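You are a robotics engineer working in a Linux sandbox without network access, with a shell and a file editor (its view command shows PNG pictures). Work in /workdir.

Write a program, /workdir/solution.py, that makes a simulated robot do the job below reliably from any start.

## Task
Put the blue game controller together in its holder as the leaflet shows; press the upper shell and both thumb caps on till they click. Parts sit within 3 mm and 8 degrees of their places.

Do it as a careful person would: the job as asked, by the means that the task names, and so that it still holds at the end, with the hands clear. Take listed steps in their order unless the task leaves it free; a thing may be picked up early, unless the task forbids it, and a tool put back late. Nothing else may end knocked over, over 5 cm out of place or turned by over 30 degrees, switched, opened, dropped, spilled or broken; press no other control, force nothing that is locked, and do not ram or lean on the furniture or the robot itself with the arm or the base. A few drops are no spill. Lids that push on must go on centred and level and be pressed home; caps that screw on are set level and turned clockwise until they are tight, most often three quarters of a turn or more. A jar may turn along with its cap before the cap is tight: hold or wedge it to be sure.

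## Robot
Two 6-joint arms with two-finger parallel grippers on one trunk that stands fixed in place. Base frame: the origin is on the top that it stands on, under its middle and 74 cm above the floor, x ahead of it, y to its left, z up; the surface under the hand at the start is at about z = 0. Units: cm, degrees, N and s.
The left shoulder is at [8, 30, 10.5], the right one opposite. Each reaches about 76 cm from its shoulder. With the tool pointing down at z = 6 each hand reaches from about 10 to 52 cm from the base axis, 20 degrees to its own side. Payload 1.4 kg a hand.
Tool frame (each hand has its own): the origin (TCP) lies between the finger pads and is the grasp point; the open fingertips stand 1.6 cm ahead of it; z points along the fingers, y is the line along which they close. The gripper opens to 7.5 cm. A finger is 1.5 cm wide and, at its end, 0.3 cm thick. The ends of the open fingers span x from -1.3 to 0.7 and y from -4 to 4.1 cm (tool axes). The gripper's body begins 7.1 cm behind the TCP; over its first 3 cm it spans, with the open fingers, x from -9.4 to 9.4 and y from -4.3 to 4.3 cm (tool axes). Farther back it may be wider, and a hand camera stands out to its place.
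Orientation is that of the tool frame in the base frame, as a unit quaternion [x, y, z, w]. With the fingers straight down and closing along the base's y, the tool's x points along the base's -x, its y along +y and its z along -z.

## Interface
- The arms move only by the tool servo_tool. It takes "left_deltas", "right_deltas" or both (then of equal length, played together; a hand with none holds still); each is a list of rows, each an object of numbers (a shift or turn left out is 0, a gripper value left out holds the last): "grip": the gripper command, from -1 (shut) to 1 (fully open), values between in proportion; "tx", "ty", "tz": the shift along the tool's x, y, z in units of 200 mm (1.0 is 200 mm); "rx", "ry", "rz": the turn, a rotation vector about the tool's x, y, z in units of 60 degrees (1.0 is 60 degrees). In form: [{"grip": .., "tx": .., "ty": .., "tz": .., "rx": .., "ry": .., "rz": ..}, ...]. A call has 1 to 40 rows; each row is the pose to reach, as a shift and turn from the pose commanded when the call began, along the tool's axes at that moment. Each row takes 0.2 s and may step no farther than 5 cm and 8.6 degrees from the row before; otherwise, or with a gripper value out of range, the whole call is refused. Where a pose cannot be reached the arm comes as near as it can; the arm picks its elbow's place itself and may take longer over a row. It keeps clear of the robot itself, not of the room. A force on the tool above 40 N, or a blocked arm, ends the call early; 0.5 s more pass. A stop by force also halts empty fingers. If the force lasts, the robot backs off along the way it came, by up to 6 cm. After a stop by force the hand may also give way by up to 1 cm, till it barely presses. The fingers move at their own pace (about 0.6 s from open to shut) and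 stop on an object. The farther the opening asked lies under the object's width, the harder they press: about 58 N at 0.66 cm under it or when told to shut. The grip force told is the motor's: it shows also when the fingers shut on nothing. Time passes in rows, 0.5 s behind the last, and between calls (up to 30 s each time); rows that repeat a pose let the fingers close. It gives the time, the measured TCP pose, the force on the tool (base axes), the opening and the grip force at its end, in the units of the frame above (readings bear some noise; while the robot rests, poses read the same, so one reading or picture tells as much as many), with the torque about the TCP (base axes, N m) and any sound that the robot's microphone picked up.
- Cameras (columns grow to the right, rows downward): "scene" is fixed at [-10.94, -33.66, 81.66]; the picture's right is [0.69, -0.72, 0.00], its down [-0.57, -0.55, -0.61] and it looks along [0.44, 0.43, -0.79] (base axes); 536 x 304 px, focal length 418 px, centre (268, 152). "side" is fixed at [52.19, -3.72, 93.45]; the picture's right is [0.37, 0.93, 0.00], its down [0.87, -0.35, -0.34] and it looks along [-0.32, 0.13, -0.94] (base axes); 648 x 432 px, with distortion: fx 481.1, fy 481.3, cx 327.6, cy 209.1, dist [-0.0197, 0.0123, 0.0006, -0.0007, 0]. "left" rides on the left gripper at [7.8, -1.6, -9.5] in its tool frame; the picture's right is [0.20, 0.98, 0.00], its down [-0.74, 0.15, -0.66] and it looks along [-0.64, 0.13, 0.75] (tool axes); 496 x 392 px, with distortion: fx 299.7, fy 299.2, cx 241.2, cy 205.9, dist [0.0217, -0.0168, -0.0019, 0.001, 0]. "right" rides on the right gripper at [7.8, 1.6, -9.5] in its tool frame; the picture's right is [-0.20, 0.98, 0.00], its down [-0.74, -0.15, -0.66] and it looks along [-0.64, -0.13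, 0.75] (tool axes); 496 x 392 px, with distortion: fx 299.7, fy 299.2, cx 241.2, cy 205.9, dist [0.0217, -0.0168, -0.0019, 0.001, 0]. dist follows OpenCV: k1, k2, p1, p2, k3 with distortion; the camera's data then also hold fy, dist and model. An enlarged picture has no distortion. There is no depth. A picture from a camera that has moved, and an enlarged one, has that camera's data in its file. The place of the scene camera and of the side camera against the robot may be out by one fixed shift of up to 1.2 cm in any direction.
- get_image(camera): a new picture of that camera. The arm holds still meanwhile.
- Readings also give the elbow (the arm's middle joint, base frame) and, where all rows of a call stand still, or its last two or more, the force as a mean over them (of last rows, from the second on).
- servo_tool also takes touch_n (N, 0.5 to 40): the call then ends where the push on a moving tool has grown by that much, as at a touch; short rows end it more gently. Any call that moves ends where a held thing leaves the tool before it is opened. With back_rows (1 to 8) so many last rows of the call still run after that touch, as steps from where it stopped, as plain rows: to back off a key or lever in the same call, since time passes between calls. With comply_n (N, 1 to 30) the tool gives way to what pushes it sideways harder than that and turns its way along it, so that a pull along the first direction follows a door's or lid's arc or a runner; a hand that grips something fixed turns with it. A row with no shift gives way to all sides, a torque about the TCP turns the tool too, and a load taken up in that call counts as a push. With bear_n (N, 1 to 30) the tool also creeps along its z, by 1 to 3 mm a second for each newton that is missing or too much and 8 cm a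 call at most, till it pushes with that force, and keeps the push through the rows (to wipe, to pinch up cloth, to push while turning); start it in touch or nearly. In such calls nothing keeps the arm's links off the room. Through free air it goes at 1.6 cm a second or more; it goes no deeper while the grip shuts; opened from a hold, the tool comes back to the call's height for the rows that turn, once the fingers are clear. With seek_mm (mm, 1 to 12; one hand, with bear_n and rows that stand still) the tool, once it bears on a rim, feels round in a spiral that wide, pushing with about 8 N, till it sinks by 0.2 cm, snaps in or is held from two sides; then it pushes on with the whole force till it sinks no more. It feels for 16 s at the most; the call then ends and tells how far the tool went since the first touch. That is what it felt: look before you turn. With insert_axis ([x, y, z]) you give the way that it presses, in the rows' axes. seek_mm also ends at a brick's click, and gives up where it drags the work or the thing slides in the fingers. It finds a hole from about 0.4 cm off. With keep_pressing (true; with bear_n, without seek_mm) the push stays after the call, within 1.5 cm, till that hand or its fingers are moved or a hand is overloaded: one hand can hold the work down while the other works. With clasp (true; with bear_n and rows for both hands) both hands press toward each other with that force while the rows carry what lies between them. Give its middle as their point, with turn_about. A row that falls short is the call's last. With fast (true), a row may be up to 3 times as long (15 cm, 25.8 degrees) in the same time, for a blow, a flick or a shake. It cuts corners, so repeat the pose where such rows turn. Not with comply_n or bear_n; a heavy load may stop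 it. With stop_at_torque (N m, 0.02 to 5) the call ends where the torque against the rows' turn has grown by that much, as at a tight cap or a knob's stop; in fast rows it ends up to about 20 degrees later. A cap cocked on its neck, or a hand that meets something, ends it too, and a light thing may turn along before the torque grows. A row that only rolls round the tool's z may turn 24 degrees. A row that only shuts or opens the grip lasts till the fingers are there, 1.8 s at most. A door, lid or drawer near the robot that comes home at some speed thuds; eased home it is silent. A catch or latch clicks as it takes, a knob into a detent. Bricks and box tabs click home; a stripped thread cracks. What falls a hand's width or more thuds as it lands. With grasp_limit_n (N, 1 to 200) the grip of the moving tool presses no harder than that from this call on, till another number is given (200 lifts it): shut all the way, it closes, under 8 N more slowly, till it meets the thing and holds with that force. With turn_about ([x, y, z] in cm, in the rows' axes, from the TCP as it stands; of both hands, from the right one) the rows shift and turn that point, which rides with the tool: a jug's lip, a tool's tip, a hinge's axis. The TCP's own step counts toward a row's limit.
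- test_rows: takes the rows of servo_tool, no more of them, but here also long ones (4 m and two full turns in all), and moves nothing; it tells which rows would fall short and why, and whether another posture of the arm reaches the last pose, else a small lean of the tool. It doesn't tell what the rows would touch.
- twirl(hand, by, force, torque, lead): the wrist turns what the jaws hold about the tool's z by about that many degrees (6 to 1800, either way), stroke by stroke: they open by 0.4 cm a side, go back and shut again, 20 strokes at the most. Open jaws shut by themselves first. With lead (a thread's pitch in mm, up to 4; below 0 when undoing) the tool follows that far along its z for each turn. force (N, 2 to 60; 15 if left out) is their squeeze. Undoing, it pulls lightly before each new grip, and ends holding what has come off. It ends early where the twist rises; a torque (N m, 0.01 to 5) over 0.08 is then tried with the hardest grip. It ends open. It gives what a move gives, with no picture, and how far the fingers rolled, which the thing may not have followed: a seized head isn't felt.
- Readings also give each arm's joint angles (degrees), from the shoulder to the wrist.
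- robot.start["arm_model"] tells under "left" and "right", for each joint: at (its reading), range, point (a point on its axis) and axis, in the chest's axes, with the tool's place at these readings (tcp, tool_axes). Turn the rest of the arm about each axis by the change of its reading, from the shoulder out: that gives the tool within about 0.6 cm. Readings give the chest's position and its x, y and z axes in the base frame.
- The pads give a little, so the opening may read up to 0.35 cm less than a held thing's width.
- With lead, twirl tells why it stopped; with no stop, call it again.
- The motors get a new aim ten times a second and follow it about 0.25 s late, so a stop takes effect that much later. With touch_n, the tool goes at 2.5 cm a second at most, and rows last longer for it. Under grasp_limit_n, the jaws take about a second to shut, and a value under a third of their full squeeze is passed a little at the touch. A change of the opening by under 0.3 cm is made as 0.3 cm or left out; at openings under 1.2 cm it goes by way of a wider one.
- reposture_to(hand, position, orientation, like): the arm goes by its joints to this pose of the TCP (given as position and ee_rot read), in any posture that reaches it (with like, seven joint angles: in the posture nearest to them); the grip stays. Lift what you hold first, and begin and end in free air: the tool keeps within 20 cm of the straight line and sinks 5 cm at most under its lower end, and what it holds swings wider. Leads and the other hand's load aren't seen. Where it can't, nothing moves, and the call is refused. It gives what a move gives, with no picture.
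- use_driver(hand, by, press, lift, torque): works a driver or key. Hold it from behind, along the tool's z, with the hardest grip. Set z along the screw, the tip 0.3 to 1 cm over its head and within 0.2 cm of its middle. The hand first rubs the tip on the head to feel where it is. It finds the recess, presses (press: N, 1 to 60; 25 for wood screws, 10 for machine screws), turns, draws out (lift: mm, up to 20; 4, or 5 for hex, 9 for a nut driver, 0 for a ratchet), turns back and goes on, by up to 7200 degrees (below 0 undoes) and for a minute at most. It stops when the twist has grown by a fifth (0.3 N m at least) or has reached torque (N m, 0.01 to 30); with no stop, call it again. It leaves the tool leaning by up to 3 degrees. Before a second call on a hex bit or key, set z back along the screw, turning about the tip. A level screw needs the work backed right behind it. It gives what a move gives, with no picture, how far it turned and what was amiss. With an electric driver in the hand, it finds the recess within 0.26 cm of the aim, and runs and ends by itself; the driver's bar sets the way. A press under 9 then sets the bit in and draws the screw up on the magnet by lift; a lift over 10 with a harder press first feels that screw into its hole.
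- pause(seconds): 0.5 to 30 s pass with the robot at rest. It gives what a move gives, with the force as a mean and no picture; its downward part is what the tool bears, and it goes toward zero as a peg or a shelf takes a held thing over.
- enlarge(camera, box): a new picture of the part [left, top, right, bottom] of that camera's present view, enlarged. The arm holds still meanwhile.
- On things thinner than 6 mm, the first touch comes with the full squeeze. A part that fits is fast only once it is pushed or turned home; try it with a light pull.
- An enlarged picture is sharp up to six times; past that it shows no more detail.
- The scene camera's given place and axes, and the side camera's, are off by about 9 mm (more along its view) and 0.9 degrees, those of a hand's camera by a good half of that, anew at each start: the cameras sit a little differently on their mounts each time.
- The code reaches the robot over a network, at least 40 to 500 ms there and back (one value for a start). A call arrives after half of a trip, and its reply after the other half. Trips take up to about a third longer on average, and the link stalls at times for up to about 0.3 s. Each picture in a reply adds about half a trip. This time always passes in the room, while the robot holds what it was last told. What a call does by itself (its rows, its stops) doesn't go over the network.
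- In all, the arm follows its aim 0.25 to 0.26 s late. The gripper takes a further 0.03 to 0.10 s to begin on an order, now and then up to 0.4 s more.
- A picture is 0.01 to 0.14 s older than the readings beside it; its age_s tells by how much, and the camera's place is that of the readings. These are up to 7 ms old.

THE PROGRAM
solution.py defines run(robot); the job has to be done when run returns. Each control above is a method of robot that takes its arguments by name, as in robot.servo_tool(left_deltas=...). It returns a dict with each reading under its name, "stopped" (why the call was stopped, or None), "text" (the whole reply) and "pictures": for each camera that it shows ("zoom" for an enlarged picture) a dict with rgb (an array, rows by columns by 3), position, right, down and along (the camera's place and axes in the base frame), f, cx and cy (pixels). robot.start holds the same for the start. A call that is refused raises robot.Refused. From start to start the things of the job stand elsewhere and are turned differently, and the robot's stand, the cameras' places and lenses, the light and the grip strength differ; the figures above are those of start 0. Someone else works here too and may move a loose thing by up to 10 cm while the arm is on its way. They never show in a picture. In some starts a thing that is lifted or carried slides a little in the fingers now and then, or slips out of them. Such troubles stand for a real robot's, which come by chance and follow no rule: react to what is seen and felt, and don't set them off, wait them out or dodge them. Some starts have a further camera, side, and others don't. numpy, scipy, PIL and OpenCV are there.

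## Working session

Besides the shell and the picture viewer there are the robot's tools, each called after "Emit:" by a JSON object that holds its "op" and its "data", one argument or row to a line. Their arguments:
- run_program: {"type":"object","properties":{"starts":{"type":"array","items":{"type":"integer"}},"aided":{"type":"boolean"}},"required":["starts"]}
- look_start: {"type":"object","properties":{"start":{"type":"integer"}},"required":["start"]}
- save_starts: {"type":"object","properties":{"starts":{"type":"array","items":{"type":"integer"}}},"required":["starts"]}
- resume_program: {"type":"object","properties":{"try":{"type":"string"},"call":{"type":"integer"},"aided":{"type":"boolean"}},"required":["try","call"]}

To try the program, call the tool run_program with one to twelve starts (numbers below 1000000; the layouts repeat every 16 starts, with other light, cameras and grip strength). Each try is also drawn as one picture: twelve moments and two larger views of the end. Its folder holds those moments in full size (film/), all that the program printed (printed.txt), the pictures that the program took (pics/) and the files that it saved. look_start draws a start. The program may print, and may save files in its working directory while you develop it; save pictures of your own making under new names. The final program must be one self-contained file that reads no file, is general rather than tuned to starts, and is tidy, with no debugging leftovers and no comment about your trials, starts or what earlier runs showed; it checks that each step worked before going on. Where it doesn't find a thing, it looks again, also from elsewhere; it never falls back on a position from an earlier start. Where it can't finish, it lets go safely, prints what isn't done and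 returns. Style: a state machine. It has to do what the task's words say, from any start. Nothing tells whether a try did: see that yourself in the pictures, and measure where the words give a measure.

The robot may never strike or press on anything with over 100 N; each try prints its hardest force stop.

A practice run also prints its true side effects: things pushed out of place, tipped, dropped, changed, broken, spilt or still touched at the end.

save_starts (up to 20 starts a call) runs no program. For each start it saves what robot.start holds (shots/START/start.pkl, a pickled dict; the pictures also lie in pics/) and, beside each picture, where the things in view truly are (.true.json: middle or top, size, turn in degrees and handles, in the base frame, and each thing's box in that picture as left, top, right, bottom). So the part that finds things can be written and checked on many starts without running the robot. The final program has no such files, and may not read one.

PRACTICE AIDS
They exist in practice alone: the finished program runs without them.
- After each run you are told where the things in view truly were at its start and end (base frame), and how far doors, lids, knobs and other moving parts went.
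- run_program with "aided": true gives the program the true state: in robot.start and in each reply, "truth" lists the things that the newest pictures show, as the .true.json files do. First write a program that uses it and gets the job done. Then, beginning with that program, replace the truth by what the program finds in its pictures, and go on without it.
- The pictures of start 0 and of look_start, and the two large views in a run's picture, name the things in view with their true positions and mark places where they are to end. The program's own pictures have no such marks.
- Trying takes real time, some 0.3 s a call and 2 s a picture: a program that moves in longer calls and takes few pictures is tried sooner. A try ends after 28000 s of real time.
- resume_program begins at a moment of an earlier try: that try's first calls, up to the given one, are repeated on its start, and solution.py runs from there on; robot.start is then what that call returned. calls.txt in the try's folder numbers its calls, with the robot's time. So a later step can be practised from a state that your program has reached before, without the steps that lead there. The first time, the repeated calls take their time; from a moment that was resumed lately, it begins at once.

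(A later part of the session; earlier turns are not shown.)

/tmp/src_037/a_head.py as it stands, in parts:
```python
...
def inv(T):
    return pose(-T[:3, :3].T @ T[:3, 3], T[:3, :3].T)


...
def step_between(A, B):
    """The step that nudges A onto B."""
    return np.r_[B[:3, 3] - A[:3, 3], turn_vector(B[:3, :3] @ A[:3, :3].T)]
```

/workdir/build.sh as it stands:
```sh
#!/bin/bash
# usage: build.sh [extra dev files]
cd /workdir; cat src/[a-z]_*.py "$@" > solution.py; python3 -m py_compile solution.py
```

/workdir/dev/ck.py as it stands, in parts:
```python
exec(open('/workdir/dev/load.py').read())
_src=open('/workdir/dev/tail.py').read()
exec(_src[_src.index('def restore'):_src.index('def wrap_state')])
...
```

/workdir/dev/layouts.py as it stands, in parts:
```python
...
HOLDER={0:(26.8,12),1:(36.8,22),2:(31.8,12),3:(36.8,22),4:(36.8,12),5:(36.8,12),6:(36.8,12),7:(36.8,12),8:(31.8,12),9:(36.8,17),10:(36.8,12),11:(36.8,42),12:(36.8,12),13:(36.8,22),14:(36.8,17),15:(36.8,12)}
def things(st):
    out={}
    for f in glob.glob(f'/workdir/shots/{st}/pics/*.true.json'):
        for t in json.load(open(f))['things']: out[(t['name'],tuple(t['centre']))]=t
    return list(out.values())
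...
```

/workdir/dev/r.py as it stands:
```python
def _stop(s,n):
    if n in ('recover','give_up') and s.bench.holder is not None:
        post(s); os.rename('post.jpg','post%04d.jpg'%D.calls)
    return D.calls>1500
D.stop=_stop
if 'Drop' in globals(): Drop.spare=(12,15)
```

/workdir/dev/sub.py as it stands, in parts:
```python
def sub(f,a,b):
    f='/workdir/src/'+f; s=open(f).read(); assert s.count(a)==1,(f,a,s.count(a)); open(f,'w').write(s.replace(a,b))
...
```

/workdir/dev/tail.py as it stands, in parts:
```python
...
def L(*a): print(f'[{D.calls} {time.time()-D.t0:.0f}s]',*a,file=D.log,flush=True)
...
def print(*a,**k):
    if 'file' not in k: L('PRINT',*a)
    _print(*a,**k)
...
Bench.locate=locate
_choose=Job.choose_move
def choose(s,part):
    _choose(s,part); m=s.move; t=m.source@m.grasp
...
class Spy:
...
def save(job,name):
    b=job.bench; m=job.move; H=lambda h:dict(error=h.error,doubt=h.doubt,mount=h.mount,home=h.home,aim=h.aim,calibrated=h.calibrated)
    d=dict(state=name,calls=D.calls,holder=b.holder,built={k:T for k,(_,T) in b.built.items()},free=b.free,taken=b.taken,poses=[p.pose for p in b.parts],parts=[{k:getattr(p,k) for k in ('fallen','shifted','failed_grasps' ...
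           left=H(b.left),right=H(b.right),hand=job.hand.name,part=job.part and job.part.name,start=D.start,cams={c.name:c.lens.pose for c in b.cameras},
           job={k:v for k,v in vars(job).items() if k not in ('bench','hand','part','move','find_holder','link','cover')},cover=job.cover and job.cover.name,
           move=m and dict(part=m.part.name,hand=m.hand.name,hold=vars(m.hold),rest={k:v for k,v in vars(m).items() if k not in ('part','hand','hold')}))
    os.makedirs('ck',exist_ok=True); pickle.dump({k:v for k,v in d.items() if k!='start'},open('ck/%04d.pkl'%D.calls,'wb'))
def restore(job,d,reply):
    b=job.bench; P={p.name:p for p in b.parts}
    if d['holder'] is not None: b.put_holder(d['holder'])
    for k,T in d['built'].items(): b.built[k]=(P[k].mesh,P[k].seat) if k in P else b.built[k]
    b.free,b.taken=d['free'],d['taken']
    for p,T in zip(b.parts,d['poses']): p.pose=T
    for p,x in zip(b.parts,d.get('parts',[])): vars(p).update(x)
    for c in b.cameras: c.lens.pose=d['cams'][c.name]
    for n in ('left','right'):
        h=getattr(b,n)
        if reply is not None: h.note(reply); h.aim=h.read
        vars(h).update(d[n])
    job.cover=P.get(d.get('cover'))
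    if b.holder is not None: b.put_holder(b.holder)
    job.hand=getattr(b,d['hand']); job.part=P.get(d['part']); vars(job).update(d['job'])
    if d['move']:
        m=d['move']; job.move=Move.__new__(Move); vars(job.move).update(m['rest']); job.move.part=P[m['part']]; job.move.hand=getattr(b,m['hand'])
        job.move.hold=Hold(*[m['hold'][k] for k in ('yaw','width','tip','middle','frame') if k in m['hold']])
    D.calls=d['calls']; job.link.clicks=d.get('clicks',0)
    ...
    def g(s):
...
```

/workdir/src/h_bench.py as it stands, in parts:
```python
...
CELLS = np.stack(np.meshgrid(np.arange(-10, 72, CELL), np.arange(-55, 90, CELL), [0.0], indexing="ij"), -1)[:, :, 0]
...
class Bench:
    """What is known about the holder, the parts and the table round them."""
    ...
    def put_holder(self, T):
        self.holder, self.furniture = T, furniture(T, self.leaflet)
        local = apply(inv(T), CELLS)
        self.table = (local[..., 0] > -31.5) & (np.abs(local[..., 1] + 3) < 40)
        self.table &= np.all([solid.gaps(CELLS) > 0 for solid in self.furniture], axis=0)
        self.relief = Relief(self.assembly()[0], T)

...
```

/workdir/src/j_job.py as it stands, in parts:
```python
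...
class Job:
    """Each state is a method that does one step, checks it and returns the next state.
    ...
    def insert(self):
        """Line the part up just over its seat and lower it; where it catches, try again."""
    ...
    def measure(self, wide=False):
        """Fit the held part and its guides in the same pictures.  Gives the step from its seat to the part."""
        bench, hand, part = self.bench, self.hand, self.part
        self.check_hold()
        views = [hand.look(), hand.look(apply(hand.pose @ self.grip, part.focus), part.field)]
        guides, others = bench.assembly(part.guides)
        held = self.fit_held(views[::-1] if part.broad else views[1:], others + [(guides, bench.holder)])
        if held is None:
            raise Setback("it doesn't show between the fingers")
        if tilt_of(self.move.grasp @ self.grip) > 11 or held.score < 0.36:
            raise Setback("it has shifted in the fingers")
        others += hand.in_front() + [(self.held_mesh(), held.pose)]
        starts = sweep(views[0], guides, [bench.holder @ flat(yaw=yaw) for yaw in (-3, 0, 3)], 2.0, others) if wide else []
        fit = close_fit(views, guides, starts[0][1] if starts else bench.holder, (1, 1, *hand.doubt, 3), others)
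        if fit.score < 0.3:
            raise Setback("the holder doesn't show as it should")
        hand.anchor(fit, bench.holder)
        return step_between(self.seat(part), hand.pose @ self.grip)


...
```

```bash
cd /workdir && cat dev/sub.py dev/s1.py dev/load.py dev/ck.py lg; python3 - <<'E'
import sys; sys.path.insert(0,'dev')
from sub import *
T='dev/tail.py'
sub(T,"if k not in ('bench','hand','part','move','find_holder','link','cover')}","if k not in ('bench','hand','part','move','find_holder','link','cover','looks')},leaflet=b.leaflet")
sub(T,"    if d['holder'] is not None: b.put_holder(d['holder'])\n","    b.leaflet=d.get('leaflet')\n    if d['holder'] is not None: b.put_holder(d['holder'])\n")
sub(T,"    b.free,b.taken=d['free'],d['taken']\n","    b.free,b.taken=(np.pad(g,((CELLS.shape[0]-g.shape[0],0),(0,0))) for g in (d['free'],d['taken']))\n")
sub(T,"_choose=Job.choose_move\n","_leaf=Bench.find_leaflet\ndef leaf(s,hand):\n    _leaf(s,hand); L('  leaflet',None if s.leaflet is None else step_between(np.eye(4),inv(s.holder)@s.leaflet))\nBench.find_leaflet=leaf\n_choose=Job.choose_move\n")
sub(J,"held.score < 0.36","held.score < 0.33")
E
./build.sh dev/tail.py dev/r.py && echo ok
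```

```text
def sub(f,a,b):
    f='/workdir/src/'+f; s=open(f).read(); assert s.count(a)==1,(f,a,s.count(a)); open(f,'w').write(s.replace(a,b))
A,M,C,F,E,R,G,B,P,J='a_head.py b_mesh.py c_models.py d_fit.py e_arm.py f_room.py g_parts.py h_bench.py i_plan.py j_job.py'.split()
exec(open('/workdir/dev/load.py').read())
TN={'red rumble motor':0,'yellow rumble motor':1,'battery pack':2,'controller board':3,'orange key row':4,'cross key':5,'upper controller shell':6}
def setup(st):
    job=Job(FakeRobot(st)); b=job.bench
    b.put_holder(flat(*HOLDER[st],0,-90)); caps=[7,8]
    for t in things(st):
        k=TN.get(t['name'],caps.pop(0) if t['name']=='thumb cap' and caps else None)
        if k is None: 
            c=np.array(t['centre']); loc=apply(inv(flat(*c[:2],0,t['yaw'])),CELLS)
            if t['size'][0]<22 and t['foot_top_z'][0]<2 and 'holder' not in t['name'] and 'lower' not in t['name']:
                b.taken|=(np.abs(loc[...,:2])<np.array(t['size'][:2])/2+0.2).all(-1)
            continue
        p=b.parts[k]; p.pose=flat(*t['centre'][:2],0,t['yaw'])@p.upright[0]
        p.pose=raised(p.pose,t['foot_top_z'][0])
    b.free=~b.taken&b.table
    return job
if __name__=='__main__':
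  for st in map(int,sys.argv[1:]):
    job=setup(st); b=job.bench
    for p in b.parts:
        if p.pose is None: print(st,p.name,'not listed'); continue
        t0=time.time(); m=Planner(b,p).choose(True)
        if m is None: print(st,p.name,'NO WAY',p.pose[:3,3]); continue
        t=m.source@m.grasp
        if m.spot is not None or m.pull is not None or m.cost>4: print(st,m.hand.name,m.part.name,f'cost {m.cost:.1f}',(m.hold.yaw,round(m.hold.width,2),np.round(m.hold.middle,1).tolist()),'open %.1f'%m.opening,'tool yaw %.0f tilt %.0f'%(yaw_of(t@inv(DOWN)),180-tilt_of(t)),'from',m.source[:3,3],'spot',None if m.spot is None else (m.spot[:2,3],round(yaw_of(m.spot))),'' if m.pull is None else m.pull,'%.1fs'%(time.time()-t0),'on it:',getattr(b.lying_on(p),'name',None))
        p.pose=None; b.set_built(p,True)
import pickle,sys,time,json,os,glob
sys.path.insert(0,'/workdir'); sys.path.insert(0,'/workdir/dev')
for f in sorted(glob.glob('/workdir/src/[a-z]_*.py')): exec(compile(open(f).read(),f,'exec'))
from layouts import *
np.set_printoptions(precision=2,suppress=True,linewidth=200)
class FakeRobot:
    Refused=KeyError
    def __init__(s,st): s.start=pickle.load(open(f'/workdir/shots/{st}/start.pkl','rb'))
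    def get_image(s,camera): return dict(s.start,text='')
    def enlarge(s,camera,box):
        v=View(s.start['pictures'][camera]); k=v.width/(box[2]-box[0])
        M=np.float32([[k,0,-k*box[0]+(k-1)/2],[0,k,-k*box[1]+(k-1)/2]])
        return {'text':'','pictures':{'zoom':dict(rgb=cv2.warpAffine(v.rgb,M,(v.width,v.height),flags=cv2.INTER_CUBIC),f=v.f*k,cx=k*(v.centre[0]+.5-box[0]),cy=k*(v.centre[1]+.5-box[1]))}}
def draw(view,placed,gamma=0.8,scale=1):
    im=np.clip(255*(np.maximum(view.rgb,0)/255)**gamma,0,255).astype('u1')[...,::-1].copy()
    if scale!=1: im=cv2.resize(im,None,fx=scale,fy=scale,interpolation=cv2.INTER_CUBIC)
    for k,(mesh,T) in enumerate(placed):
        e=Edges(view,mesh,T,placed[:k]+placed[k+1:],spacing=4)
        if len(e):
            e.search(3); g,b=e.match(T,1.2)
            for p,bb in zip(e.pixels,b): cv2.circle(im,tuple(np.round((p+0.5)*scale-0.5).astype(int)),1 if scale>1.4 else 0,(0,255,0) if bb>0.4 else (0,0,255),-1)
    return im
def grid(ims,cols,path='/tmp/m.png'):
    h=max(i.shape[0] for i in ims); w=max(i.shape[1] for i in ims)
    ims=[np.pad(i,((0,h-i.shape[0]),(0,w-i.shape[1]),(0,0))) for i in ims]
    ims+=[ims[0]*0]*(-len(ims)%cols)
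    cv2.imwrite(path,np.vstack([np.hstack(ims[i:i+cols]) for i in range(0,len(ims),cols)]))
def loadfit(p):
    d=pickle.load(open(p,'rb')); vs=[]
    for v in d['views']:
        V=View.__new__(View); V.rgb=cv2.imdecode(v['jpg'],1).astype(np.float32); V.height,V.width=V.rgb.shape[:2]; V.f,V.centre,V.pose=v['f'],v['centre'],v['pose']; vs.append(V)
    def M(x): m=Mesh(); vars(m).update(x); return m
    return vs,M(d['mesh']),d['guess'],d['slack'],[(M(m),T) for m,T in d['others']],d['pose']
exec(open('/workdir/dev/load.py').read())
_src=open('/workdir/dev/tail.py').read()
exec(_src[_src.index('def restore'):_src.index('def wrap_state')])
class D: calls=0
def from_ck(run,calls):
    class R: start=pickle.load(open(f'/workdir/runs/{run}/start.pkl','rb'))
    job=Job(R); d=pickle.load(open(f'/workdir/runs/{run}/ck/%04d.pkl'%calls,'rb')); restore(job,d,None); return job
#!/bin/bash
# lg RUN [pattern to drop]
grep -v "${2:-#}" /workdir/runs/$1*/log.txt | sed 's/ err .*//; s/  */ /g' | cut -c1-${3:-190}
okTraceback (most recent call last):
  File "<stdin>", line 4, in <module>
  File "/workdir/dev/sub.py", line 2, in sub
    f='/workdir/src/'+f; s=open(f).read(); assert s.count(a)==1,(f,a,s.count(a)); open(f,'w').write(s.replace(a,b))
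                           ~~~~^^^
FileNotFoundError: [Errno 2] No such file or directory: '/workdir/src/dev/tail.py'
```

```bash
cd /workdir && python3 - <<'E'
import sys; sys.path.insert(0,'dev')
from sub import *
T='../dev/tail.py'
sub(T,"if k not in ('bench','hand','part','move','find_holder','link','cover')}","if k not in ('bench','hand','part','move','find_holder','link','cover','looks')},leaflet=b.leaflet")
sub(T,"    if d['holder'] is not None: b.put_holder(d['holder'])\n","    b.leaflet=d.get('leaflet')\n    if d['holder'] is not None: b.put_holder(d['holder'])\n")
sub(T,"    b.free,b.taken=d['free'],d['taken']\n","    b.free,b.taken=(np.pad(g,((CELLS.shape[0]-g.shape[0],0),(0,0))) for g in (d['free'],d['taken']))\n")
sub(T,"_choose=Job.choose_move\n","_leaf=Bench.find_leaflet\ndef leaf(s,hand):\n    _leaf(s,hand); L('  leaflet',None if s.leaflet is None else step_between(np.eye(4),inv(s.holder)@s.leaflet))\nBench.find_leaflet=leaf\n_choose=Job.choose_move\n")
sub(J,"held.score < 0.36","held.score < 0.33")
E
./build.sh dev/tail.py dev/r.py && echo ok; nproc; cat dev/layouts.py; cat dev/leaf.py
```

```text
ok
2
import json,glob
HOLDER={0:(26.8,12),1:(36.8,22),2:(31.8,12),3:(36.8,22),4:(36.8,12),5:(36.8,12),6:(36.8,12),7:(36.8,12),8:(31.8,12),9:(36.8,17),10:(36.8,12),11:(36.8,42),12:(36.8,12),13:(36.8,22),14:(36.8,17),15:(36.8,12)}
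def things(st):
    out={}
    for f in glob.glob(f'/workdir/shots/{st}/pics/*.true.json'):
        for t in json.load(open(f))['things']: out[(t['name'],tuple(t['centre']))]=t
    return list(out.values())
PN=('red rumble motor','yellow rumble motor','battery pack','controller board','orange key row','cross key','upper controller shell','thumb cap')
exec(open('/workdir/dev/load.py').read())
def leaflet_mesh(w=42.0,y0=17.15,y1=27.9,h=26.5):
    L=np.hypot(y1-y0,h); a=np.degrees(np.arctan2(h,y1-y0))
    return joined([(Mesh().prism((215,212,205),oblong(w,L,0,L/2),-0.3,0),pose((0,y0,0.1),turn((a,0,0))))])
M=leaflet_mesh(); ims=[]
for d in sorted(glob.glob('/workdir/runs/038_*')):
    f=sorted(glob.glob(d+'/f/*sight_holder*.pkl'))[0]
    vs,mesh,guess,slack,others,T=loadfit(f); v=vs[0]
    H=flat(*T[:2,3],0,yaw_of(T)); v.pose=H@inv(T)@v.pose
    t0=time.time()
    fit=best_fit(v,M,[H@flat(0,17,0,y)@flat(0,-17) for y in (-6,-4,-2,0,2,4,6)],6.0,(2,2,0.3,1,1,3),others)
    rel=inv(H)@fit.pose
    print(d[-7:],'%.2f'%fit.score,fit.count,apply(rel,(0,17.15,0))-(0,17.15,0),'%.1f'%yaw_of(rel),'%.1fs'%(time.time()-t0))
    ims.append(draw(v,[(M,fit.pose)]+others))
grid(ims,4)
```

```bash
cd /workdir && python3 - <<'E'
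exec(open('dev/layouts.py').read())
for st in range(16):
    print(st,HOLDER[st],[(t['name'],t['centre'],t['yaw']) for t in things(st) if 'leaf' in t['name'].lower() or 'instr' in t['name'].lower()])
print(sorted({t['name'] for st in range(16) for t in things(st)}))
E
```

```text
0 (26.8, 12) [('leaflet', [53.6, 12.0, 13.3], -90.0)]
1 (36.8, 22) []
2 (31.8, 12) []
3 (36.8, 22) []
4 (36.8, 12) []
5 (36.8, 12) []
6 (36.8, 12) []
7 (36.8, 12) []
8 (31.8, 12) []
9 (36.8, 17) []
10 (36.8, 12) []
11 (36.8, 42) [('leaflet', [63.6, -20.0, 13.3], -90.0)]
12 (36.8, 12) []
13 (36.8, 22) []
14 (36.8, 17) []
15 (36.8, 12) []
['battery pack', 'controller board', 'cross key', 'key switch', 'keypad battery', 'keypad board', 'keypad case', 'keypad cover', 'leaflet', 'long board rest', 'lower controller shell', 'orange key row', 'red rumble motor', 'small board rest', 'thumb cap', 'upper controller shell', 'yellow rumble motor']
```

```bash
cd /workdir && (timeout 550 python3 dev/s1.py 15 7 4 12 > /tmp/s1a.txt 2>&1 & timeout 550 python3 dev/s1.py 2 5 10 8 > /tmp/s1b.txt 2>&1; wait); cut -c1-210 /tmp/s1a.txt /tmp/s1b.txt
```

```text
15 left battery cost 30.9 (270, 1.5, [-0.0, -2.5]) open 1.5 tool yaw 10 tilt 36 from [58.7 39.5  0. ] spot None [-8.86 -1.56  0.  ] 1.0s on it: None
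15 left board cost 1.3 (180, 1.58, [5, 0]) open 3.2 tool yaw -16 tilt 0 from [37.7 33.9  0. ] spot (array([35. , 32.5]), -150)  0.6s on it: None
15 right cross key cost 0.0 (90, 2.2, [0.0, 0.0]) open 3.8 tool yaw 51 tilt 0 from [ 18.6 -11.1   0. ] spot (array([20.,  0.]), 0)  0.1s on it: None
15 right upper shell cost 0.5 (180, 5.59, [0.0, 1.8]) open 7.2 tool yaw 90 tilt 0 from [ 39.91 -10.1    0.  ] spot (array([17.41, -5.  ]), -90)  1.1s on it: None
15 right right thumb cap cost 2.6 (90, 2.0, [0.0, 0.0]) open 3.6 tool yaw 27 tilt 27 from [ 51.2 -12.6   0. ] spot (array([25.,  0.]), 0)  1.0s on it: None
7 left battery cost 4.3 (180, 3.02, [0.0, 0.0]) open 4.6 tool yaw -94 tilt 30 from [30.4 39.7  0. ] spot (array([35. , 27.5]), 90)  0.6s on it: None
7 left board cost 1.6 (0, 1.58, [5, 0]) open 3.2 tool yaw -88 tilt 0 from [18.3 30.5  0. ] spot (array([35., 30.]), -60)  0.9s on it: None
7 left cross key cost 5.0 (90, 2.2, [0.0, 0.0]) open 3.8 tool yaw -3 tilt 30 from [13.1 24.4  0. ] spot (array([22.5,  7.5]), -60)  1.0s on it: None
7 right upper shell cost 0.4 (180, 5.59, [0.0, 1.8]) open 7.2 tool yaw 94 tilt 0 from [35.31 -6.41  0.  ] spot (array([19.91,  2.5 ]), -90)  0.4s on it: None
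7 right left thumb cap cost 0.0 (90, 2.0, [0.0, 0.0]) open 3.6 tool yaw 7 tilt 0 from [ 37.1 -23.3   0. ] spot (array([22.5,  0. ]), 0)  0.3s on it: None
4 left yellow motor cost 1.0 (90, 1.98, [0.0, 0.0]) open 3.6 tool yaw -25 tilt 15 from [21.1 39.5  0. ] spot (array([32.5, 25. ]), -150)  1.1s on it: None
4 left left thumb cap cost 4.6 (60, 2.0, [0.0, 0.0]) open 3.6 tool yaw -136 tilt 0 from [48.1  7.7  0. ] spot None  0.6s on it: None
12 left battery cost 1.9 (0, 3.02, [0.0, 0.0]) open 4.6 tool yaw 21 tilt 15 from [35.7 36.7  0. ] spot (array([37.5, 30. ]), 0)  0.8s on it: None
12 left board cost 5.0 (90, 2.4, [0.0, -0.8]) open 4.0 tool yaw -2 tilt 0 from [20.3 24.5  0. ] spot None  0.7s on it: None
12 right key row cost 0.2 (90, 4.39, [0.0, 0.0]) open 6.0 tool yaw 96 tilt 0 from [ 22.2 -12.5   0. ] spot (array([20.,  0.]), 0)  0.2s on it: None
12 left cross key cost 0.9 (90, 2.2, [0.0, 0.0]) open 3.8 tool yaw -65 tilt 15 from [45.9  5.8  0. ] spot (array([25. ,  7.5]), -150)  0.3s on it: None
12 right upper shell cost 0.4 (0, 5.59, [0.0, 1.8]) open 7.2 tool yaw 88 tilt 0 from [40.49 -9.4   0.  ] spot (array([20.  ,  2.41]), 0)  1.5s on it: None
12 left right thumb cap cost 2.4 (90, 2.0, [0.0, 0.0]) open 3.6 tool yaw 4 tilt 27 from [49.7 11.4  0. ] spot (array([37.5, 25. ]), -120)  1.0s on it: None
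2 left board cost 1.0 (90, 2.4, [0.0, -0.8]) open 4.0 tool yaw 49 tilt 15 from [39.6 34.1 -0.1] spot (array([30. , 32.5]), -120)  0.6s on it: None
2 right key row cost 0.1 (90, 4.39, [0.0, 0.0]) open 6.0 tool yaw 78 tilt 0 from [ 19.5 -15.7   0. ] spot (array([20.,  0.]), 0)  0.2s on it: None
2 left cross key cost 0.3 (45, 2.12, [0.0, 0.0]) open 3.7 tool yaw -23 tilt 0 from [9.8 9.2 0. ] spot (array([20.,  5.]), -150)  0.3s on it: None
2 right upper shell cost 0.6 (180, 5.59, [0.0, 1.8]) open 7.2 tool yaw 108 tilt 0 from [ 31.51 -10.43   0.  ] spot (array([14.91,  2.5 ]), -90)  0.2s on it: None
5 left red motor cost 5.3 (60, 1.98, [0.0, 0.0]) open 3.6 tool yaw -71 tilt 0 from [12.6 -0.5  0. ] spot None  0.5s on it: None
5 left board cost 2.7 (0, 1.58, [-5, 0]) open 3.2 tool yaw 112 tilt 0 from [44.3 36.4  0. ] spot (array([35. , 32.5]), -30)  2.0s on it: None
5 right key row cost 16.8 (0, 0.84, [-1.2, 0.0]) open 2.4 tool yaw 23 tilt 35 from [ 59.8 -13.    0. ] spot (array([22.5,  0. ]), 30)  0.4s on it: None
5 right upper shell cost 0.1 (180, 5.59, [0.0, 1.8]) open 7.2 tool yaw 73 tilt 0 from [32.51 -8.67  0.  ] spot (array([19.91, -5.  ]), -90)  0.5s on it: None
5 left left thumb cap cost 4.5 (60, 2.0, [0.0, 0.0]) open 3.6 tool yaw -142 tilt 0 from [47.   5.5  0. ] spot None  0.6s on it: None
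10 left board cost 41.6 (195, 0.42, [-5, 0]) open 2.4 tool yaw -6 tilt 36 from [54.5 40.7  0. ] spot (array([37.5, 32.5]), -150)  1.6s on it: None
10 right key row cost 2.6 (0, 0.84, [1.2, 0.0]) open 2.4 tool yaw 52 tilt 27 from [44.7  4.5  0. ] spot (array([25. ,  2.5]), 30)  0.5s on it: None
10 right upper shell cost 0.3 (180, 5.59, [0.0, 1.8]) open 7.2 tool yaw 81 tilt 0 from [35.71 -9.59  0.  ] spot (array([19.91,  0.  ]), -90)  0.6s on it: None
10 right right thumb cap cost 0.7 (90, 2.0, [0.0, 0.0]) open 3.6 tool yaw 40 tilt 15 from [45.7 -1.4  0. ] spot (array([25. ,  7.5]), 0)  0.7s on it: None
8 left board cost 1.5 (270, 1.58, [-5, 0]) open 3.2 tool yaw 3 tilt 0 from [15.  24.5  0. ] spot (array([30., 30.]), 0)  2.8s on it: None
8 right key row cost 0.0 (90, 4.39, [0.0, 0.0]) open 6.0 tool yaw 71 tilt 0 from [13.9 -9.3  0. ] spot (array([17.5,  0. ]), 0)  0.3s on it: None
8 right upper shell cost 0.1 (0, 5.59, [0.0, 1.8]) open 7.2 tool yaw -5 tilt 0 from [ 33.19 -17.49   0.  ] spot (array([22.5 , -7.59]), 0)  2.1s on it: None
8 left left thumb cap cost 3.3 (90, 2.0, [0.0, 0.0]) open 3.6 tool yaw 3 tilt 27 from [45.5  5.5  0. ] spot (array([35., 25.]), -150)  1.1s on it: None
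```

```bash
cd /workdir && cp -r src /tmp/src_039
```

```text
(no output)
```

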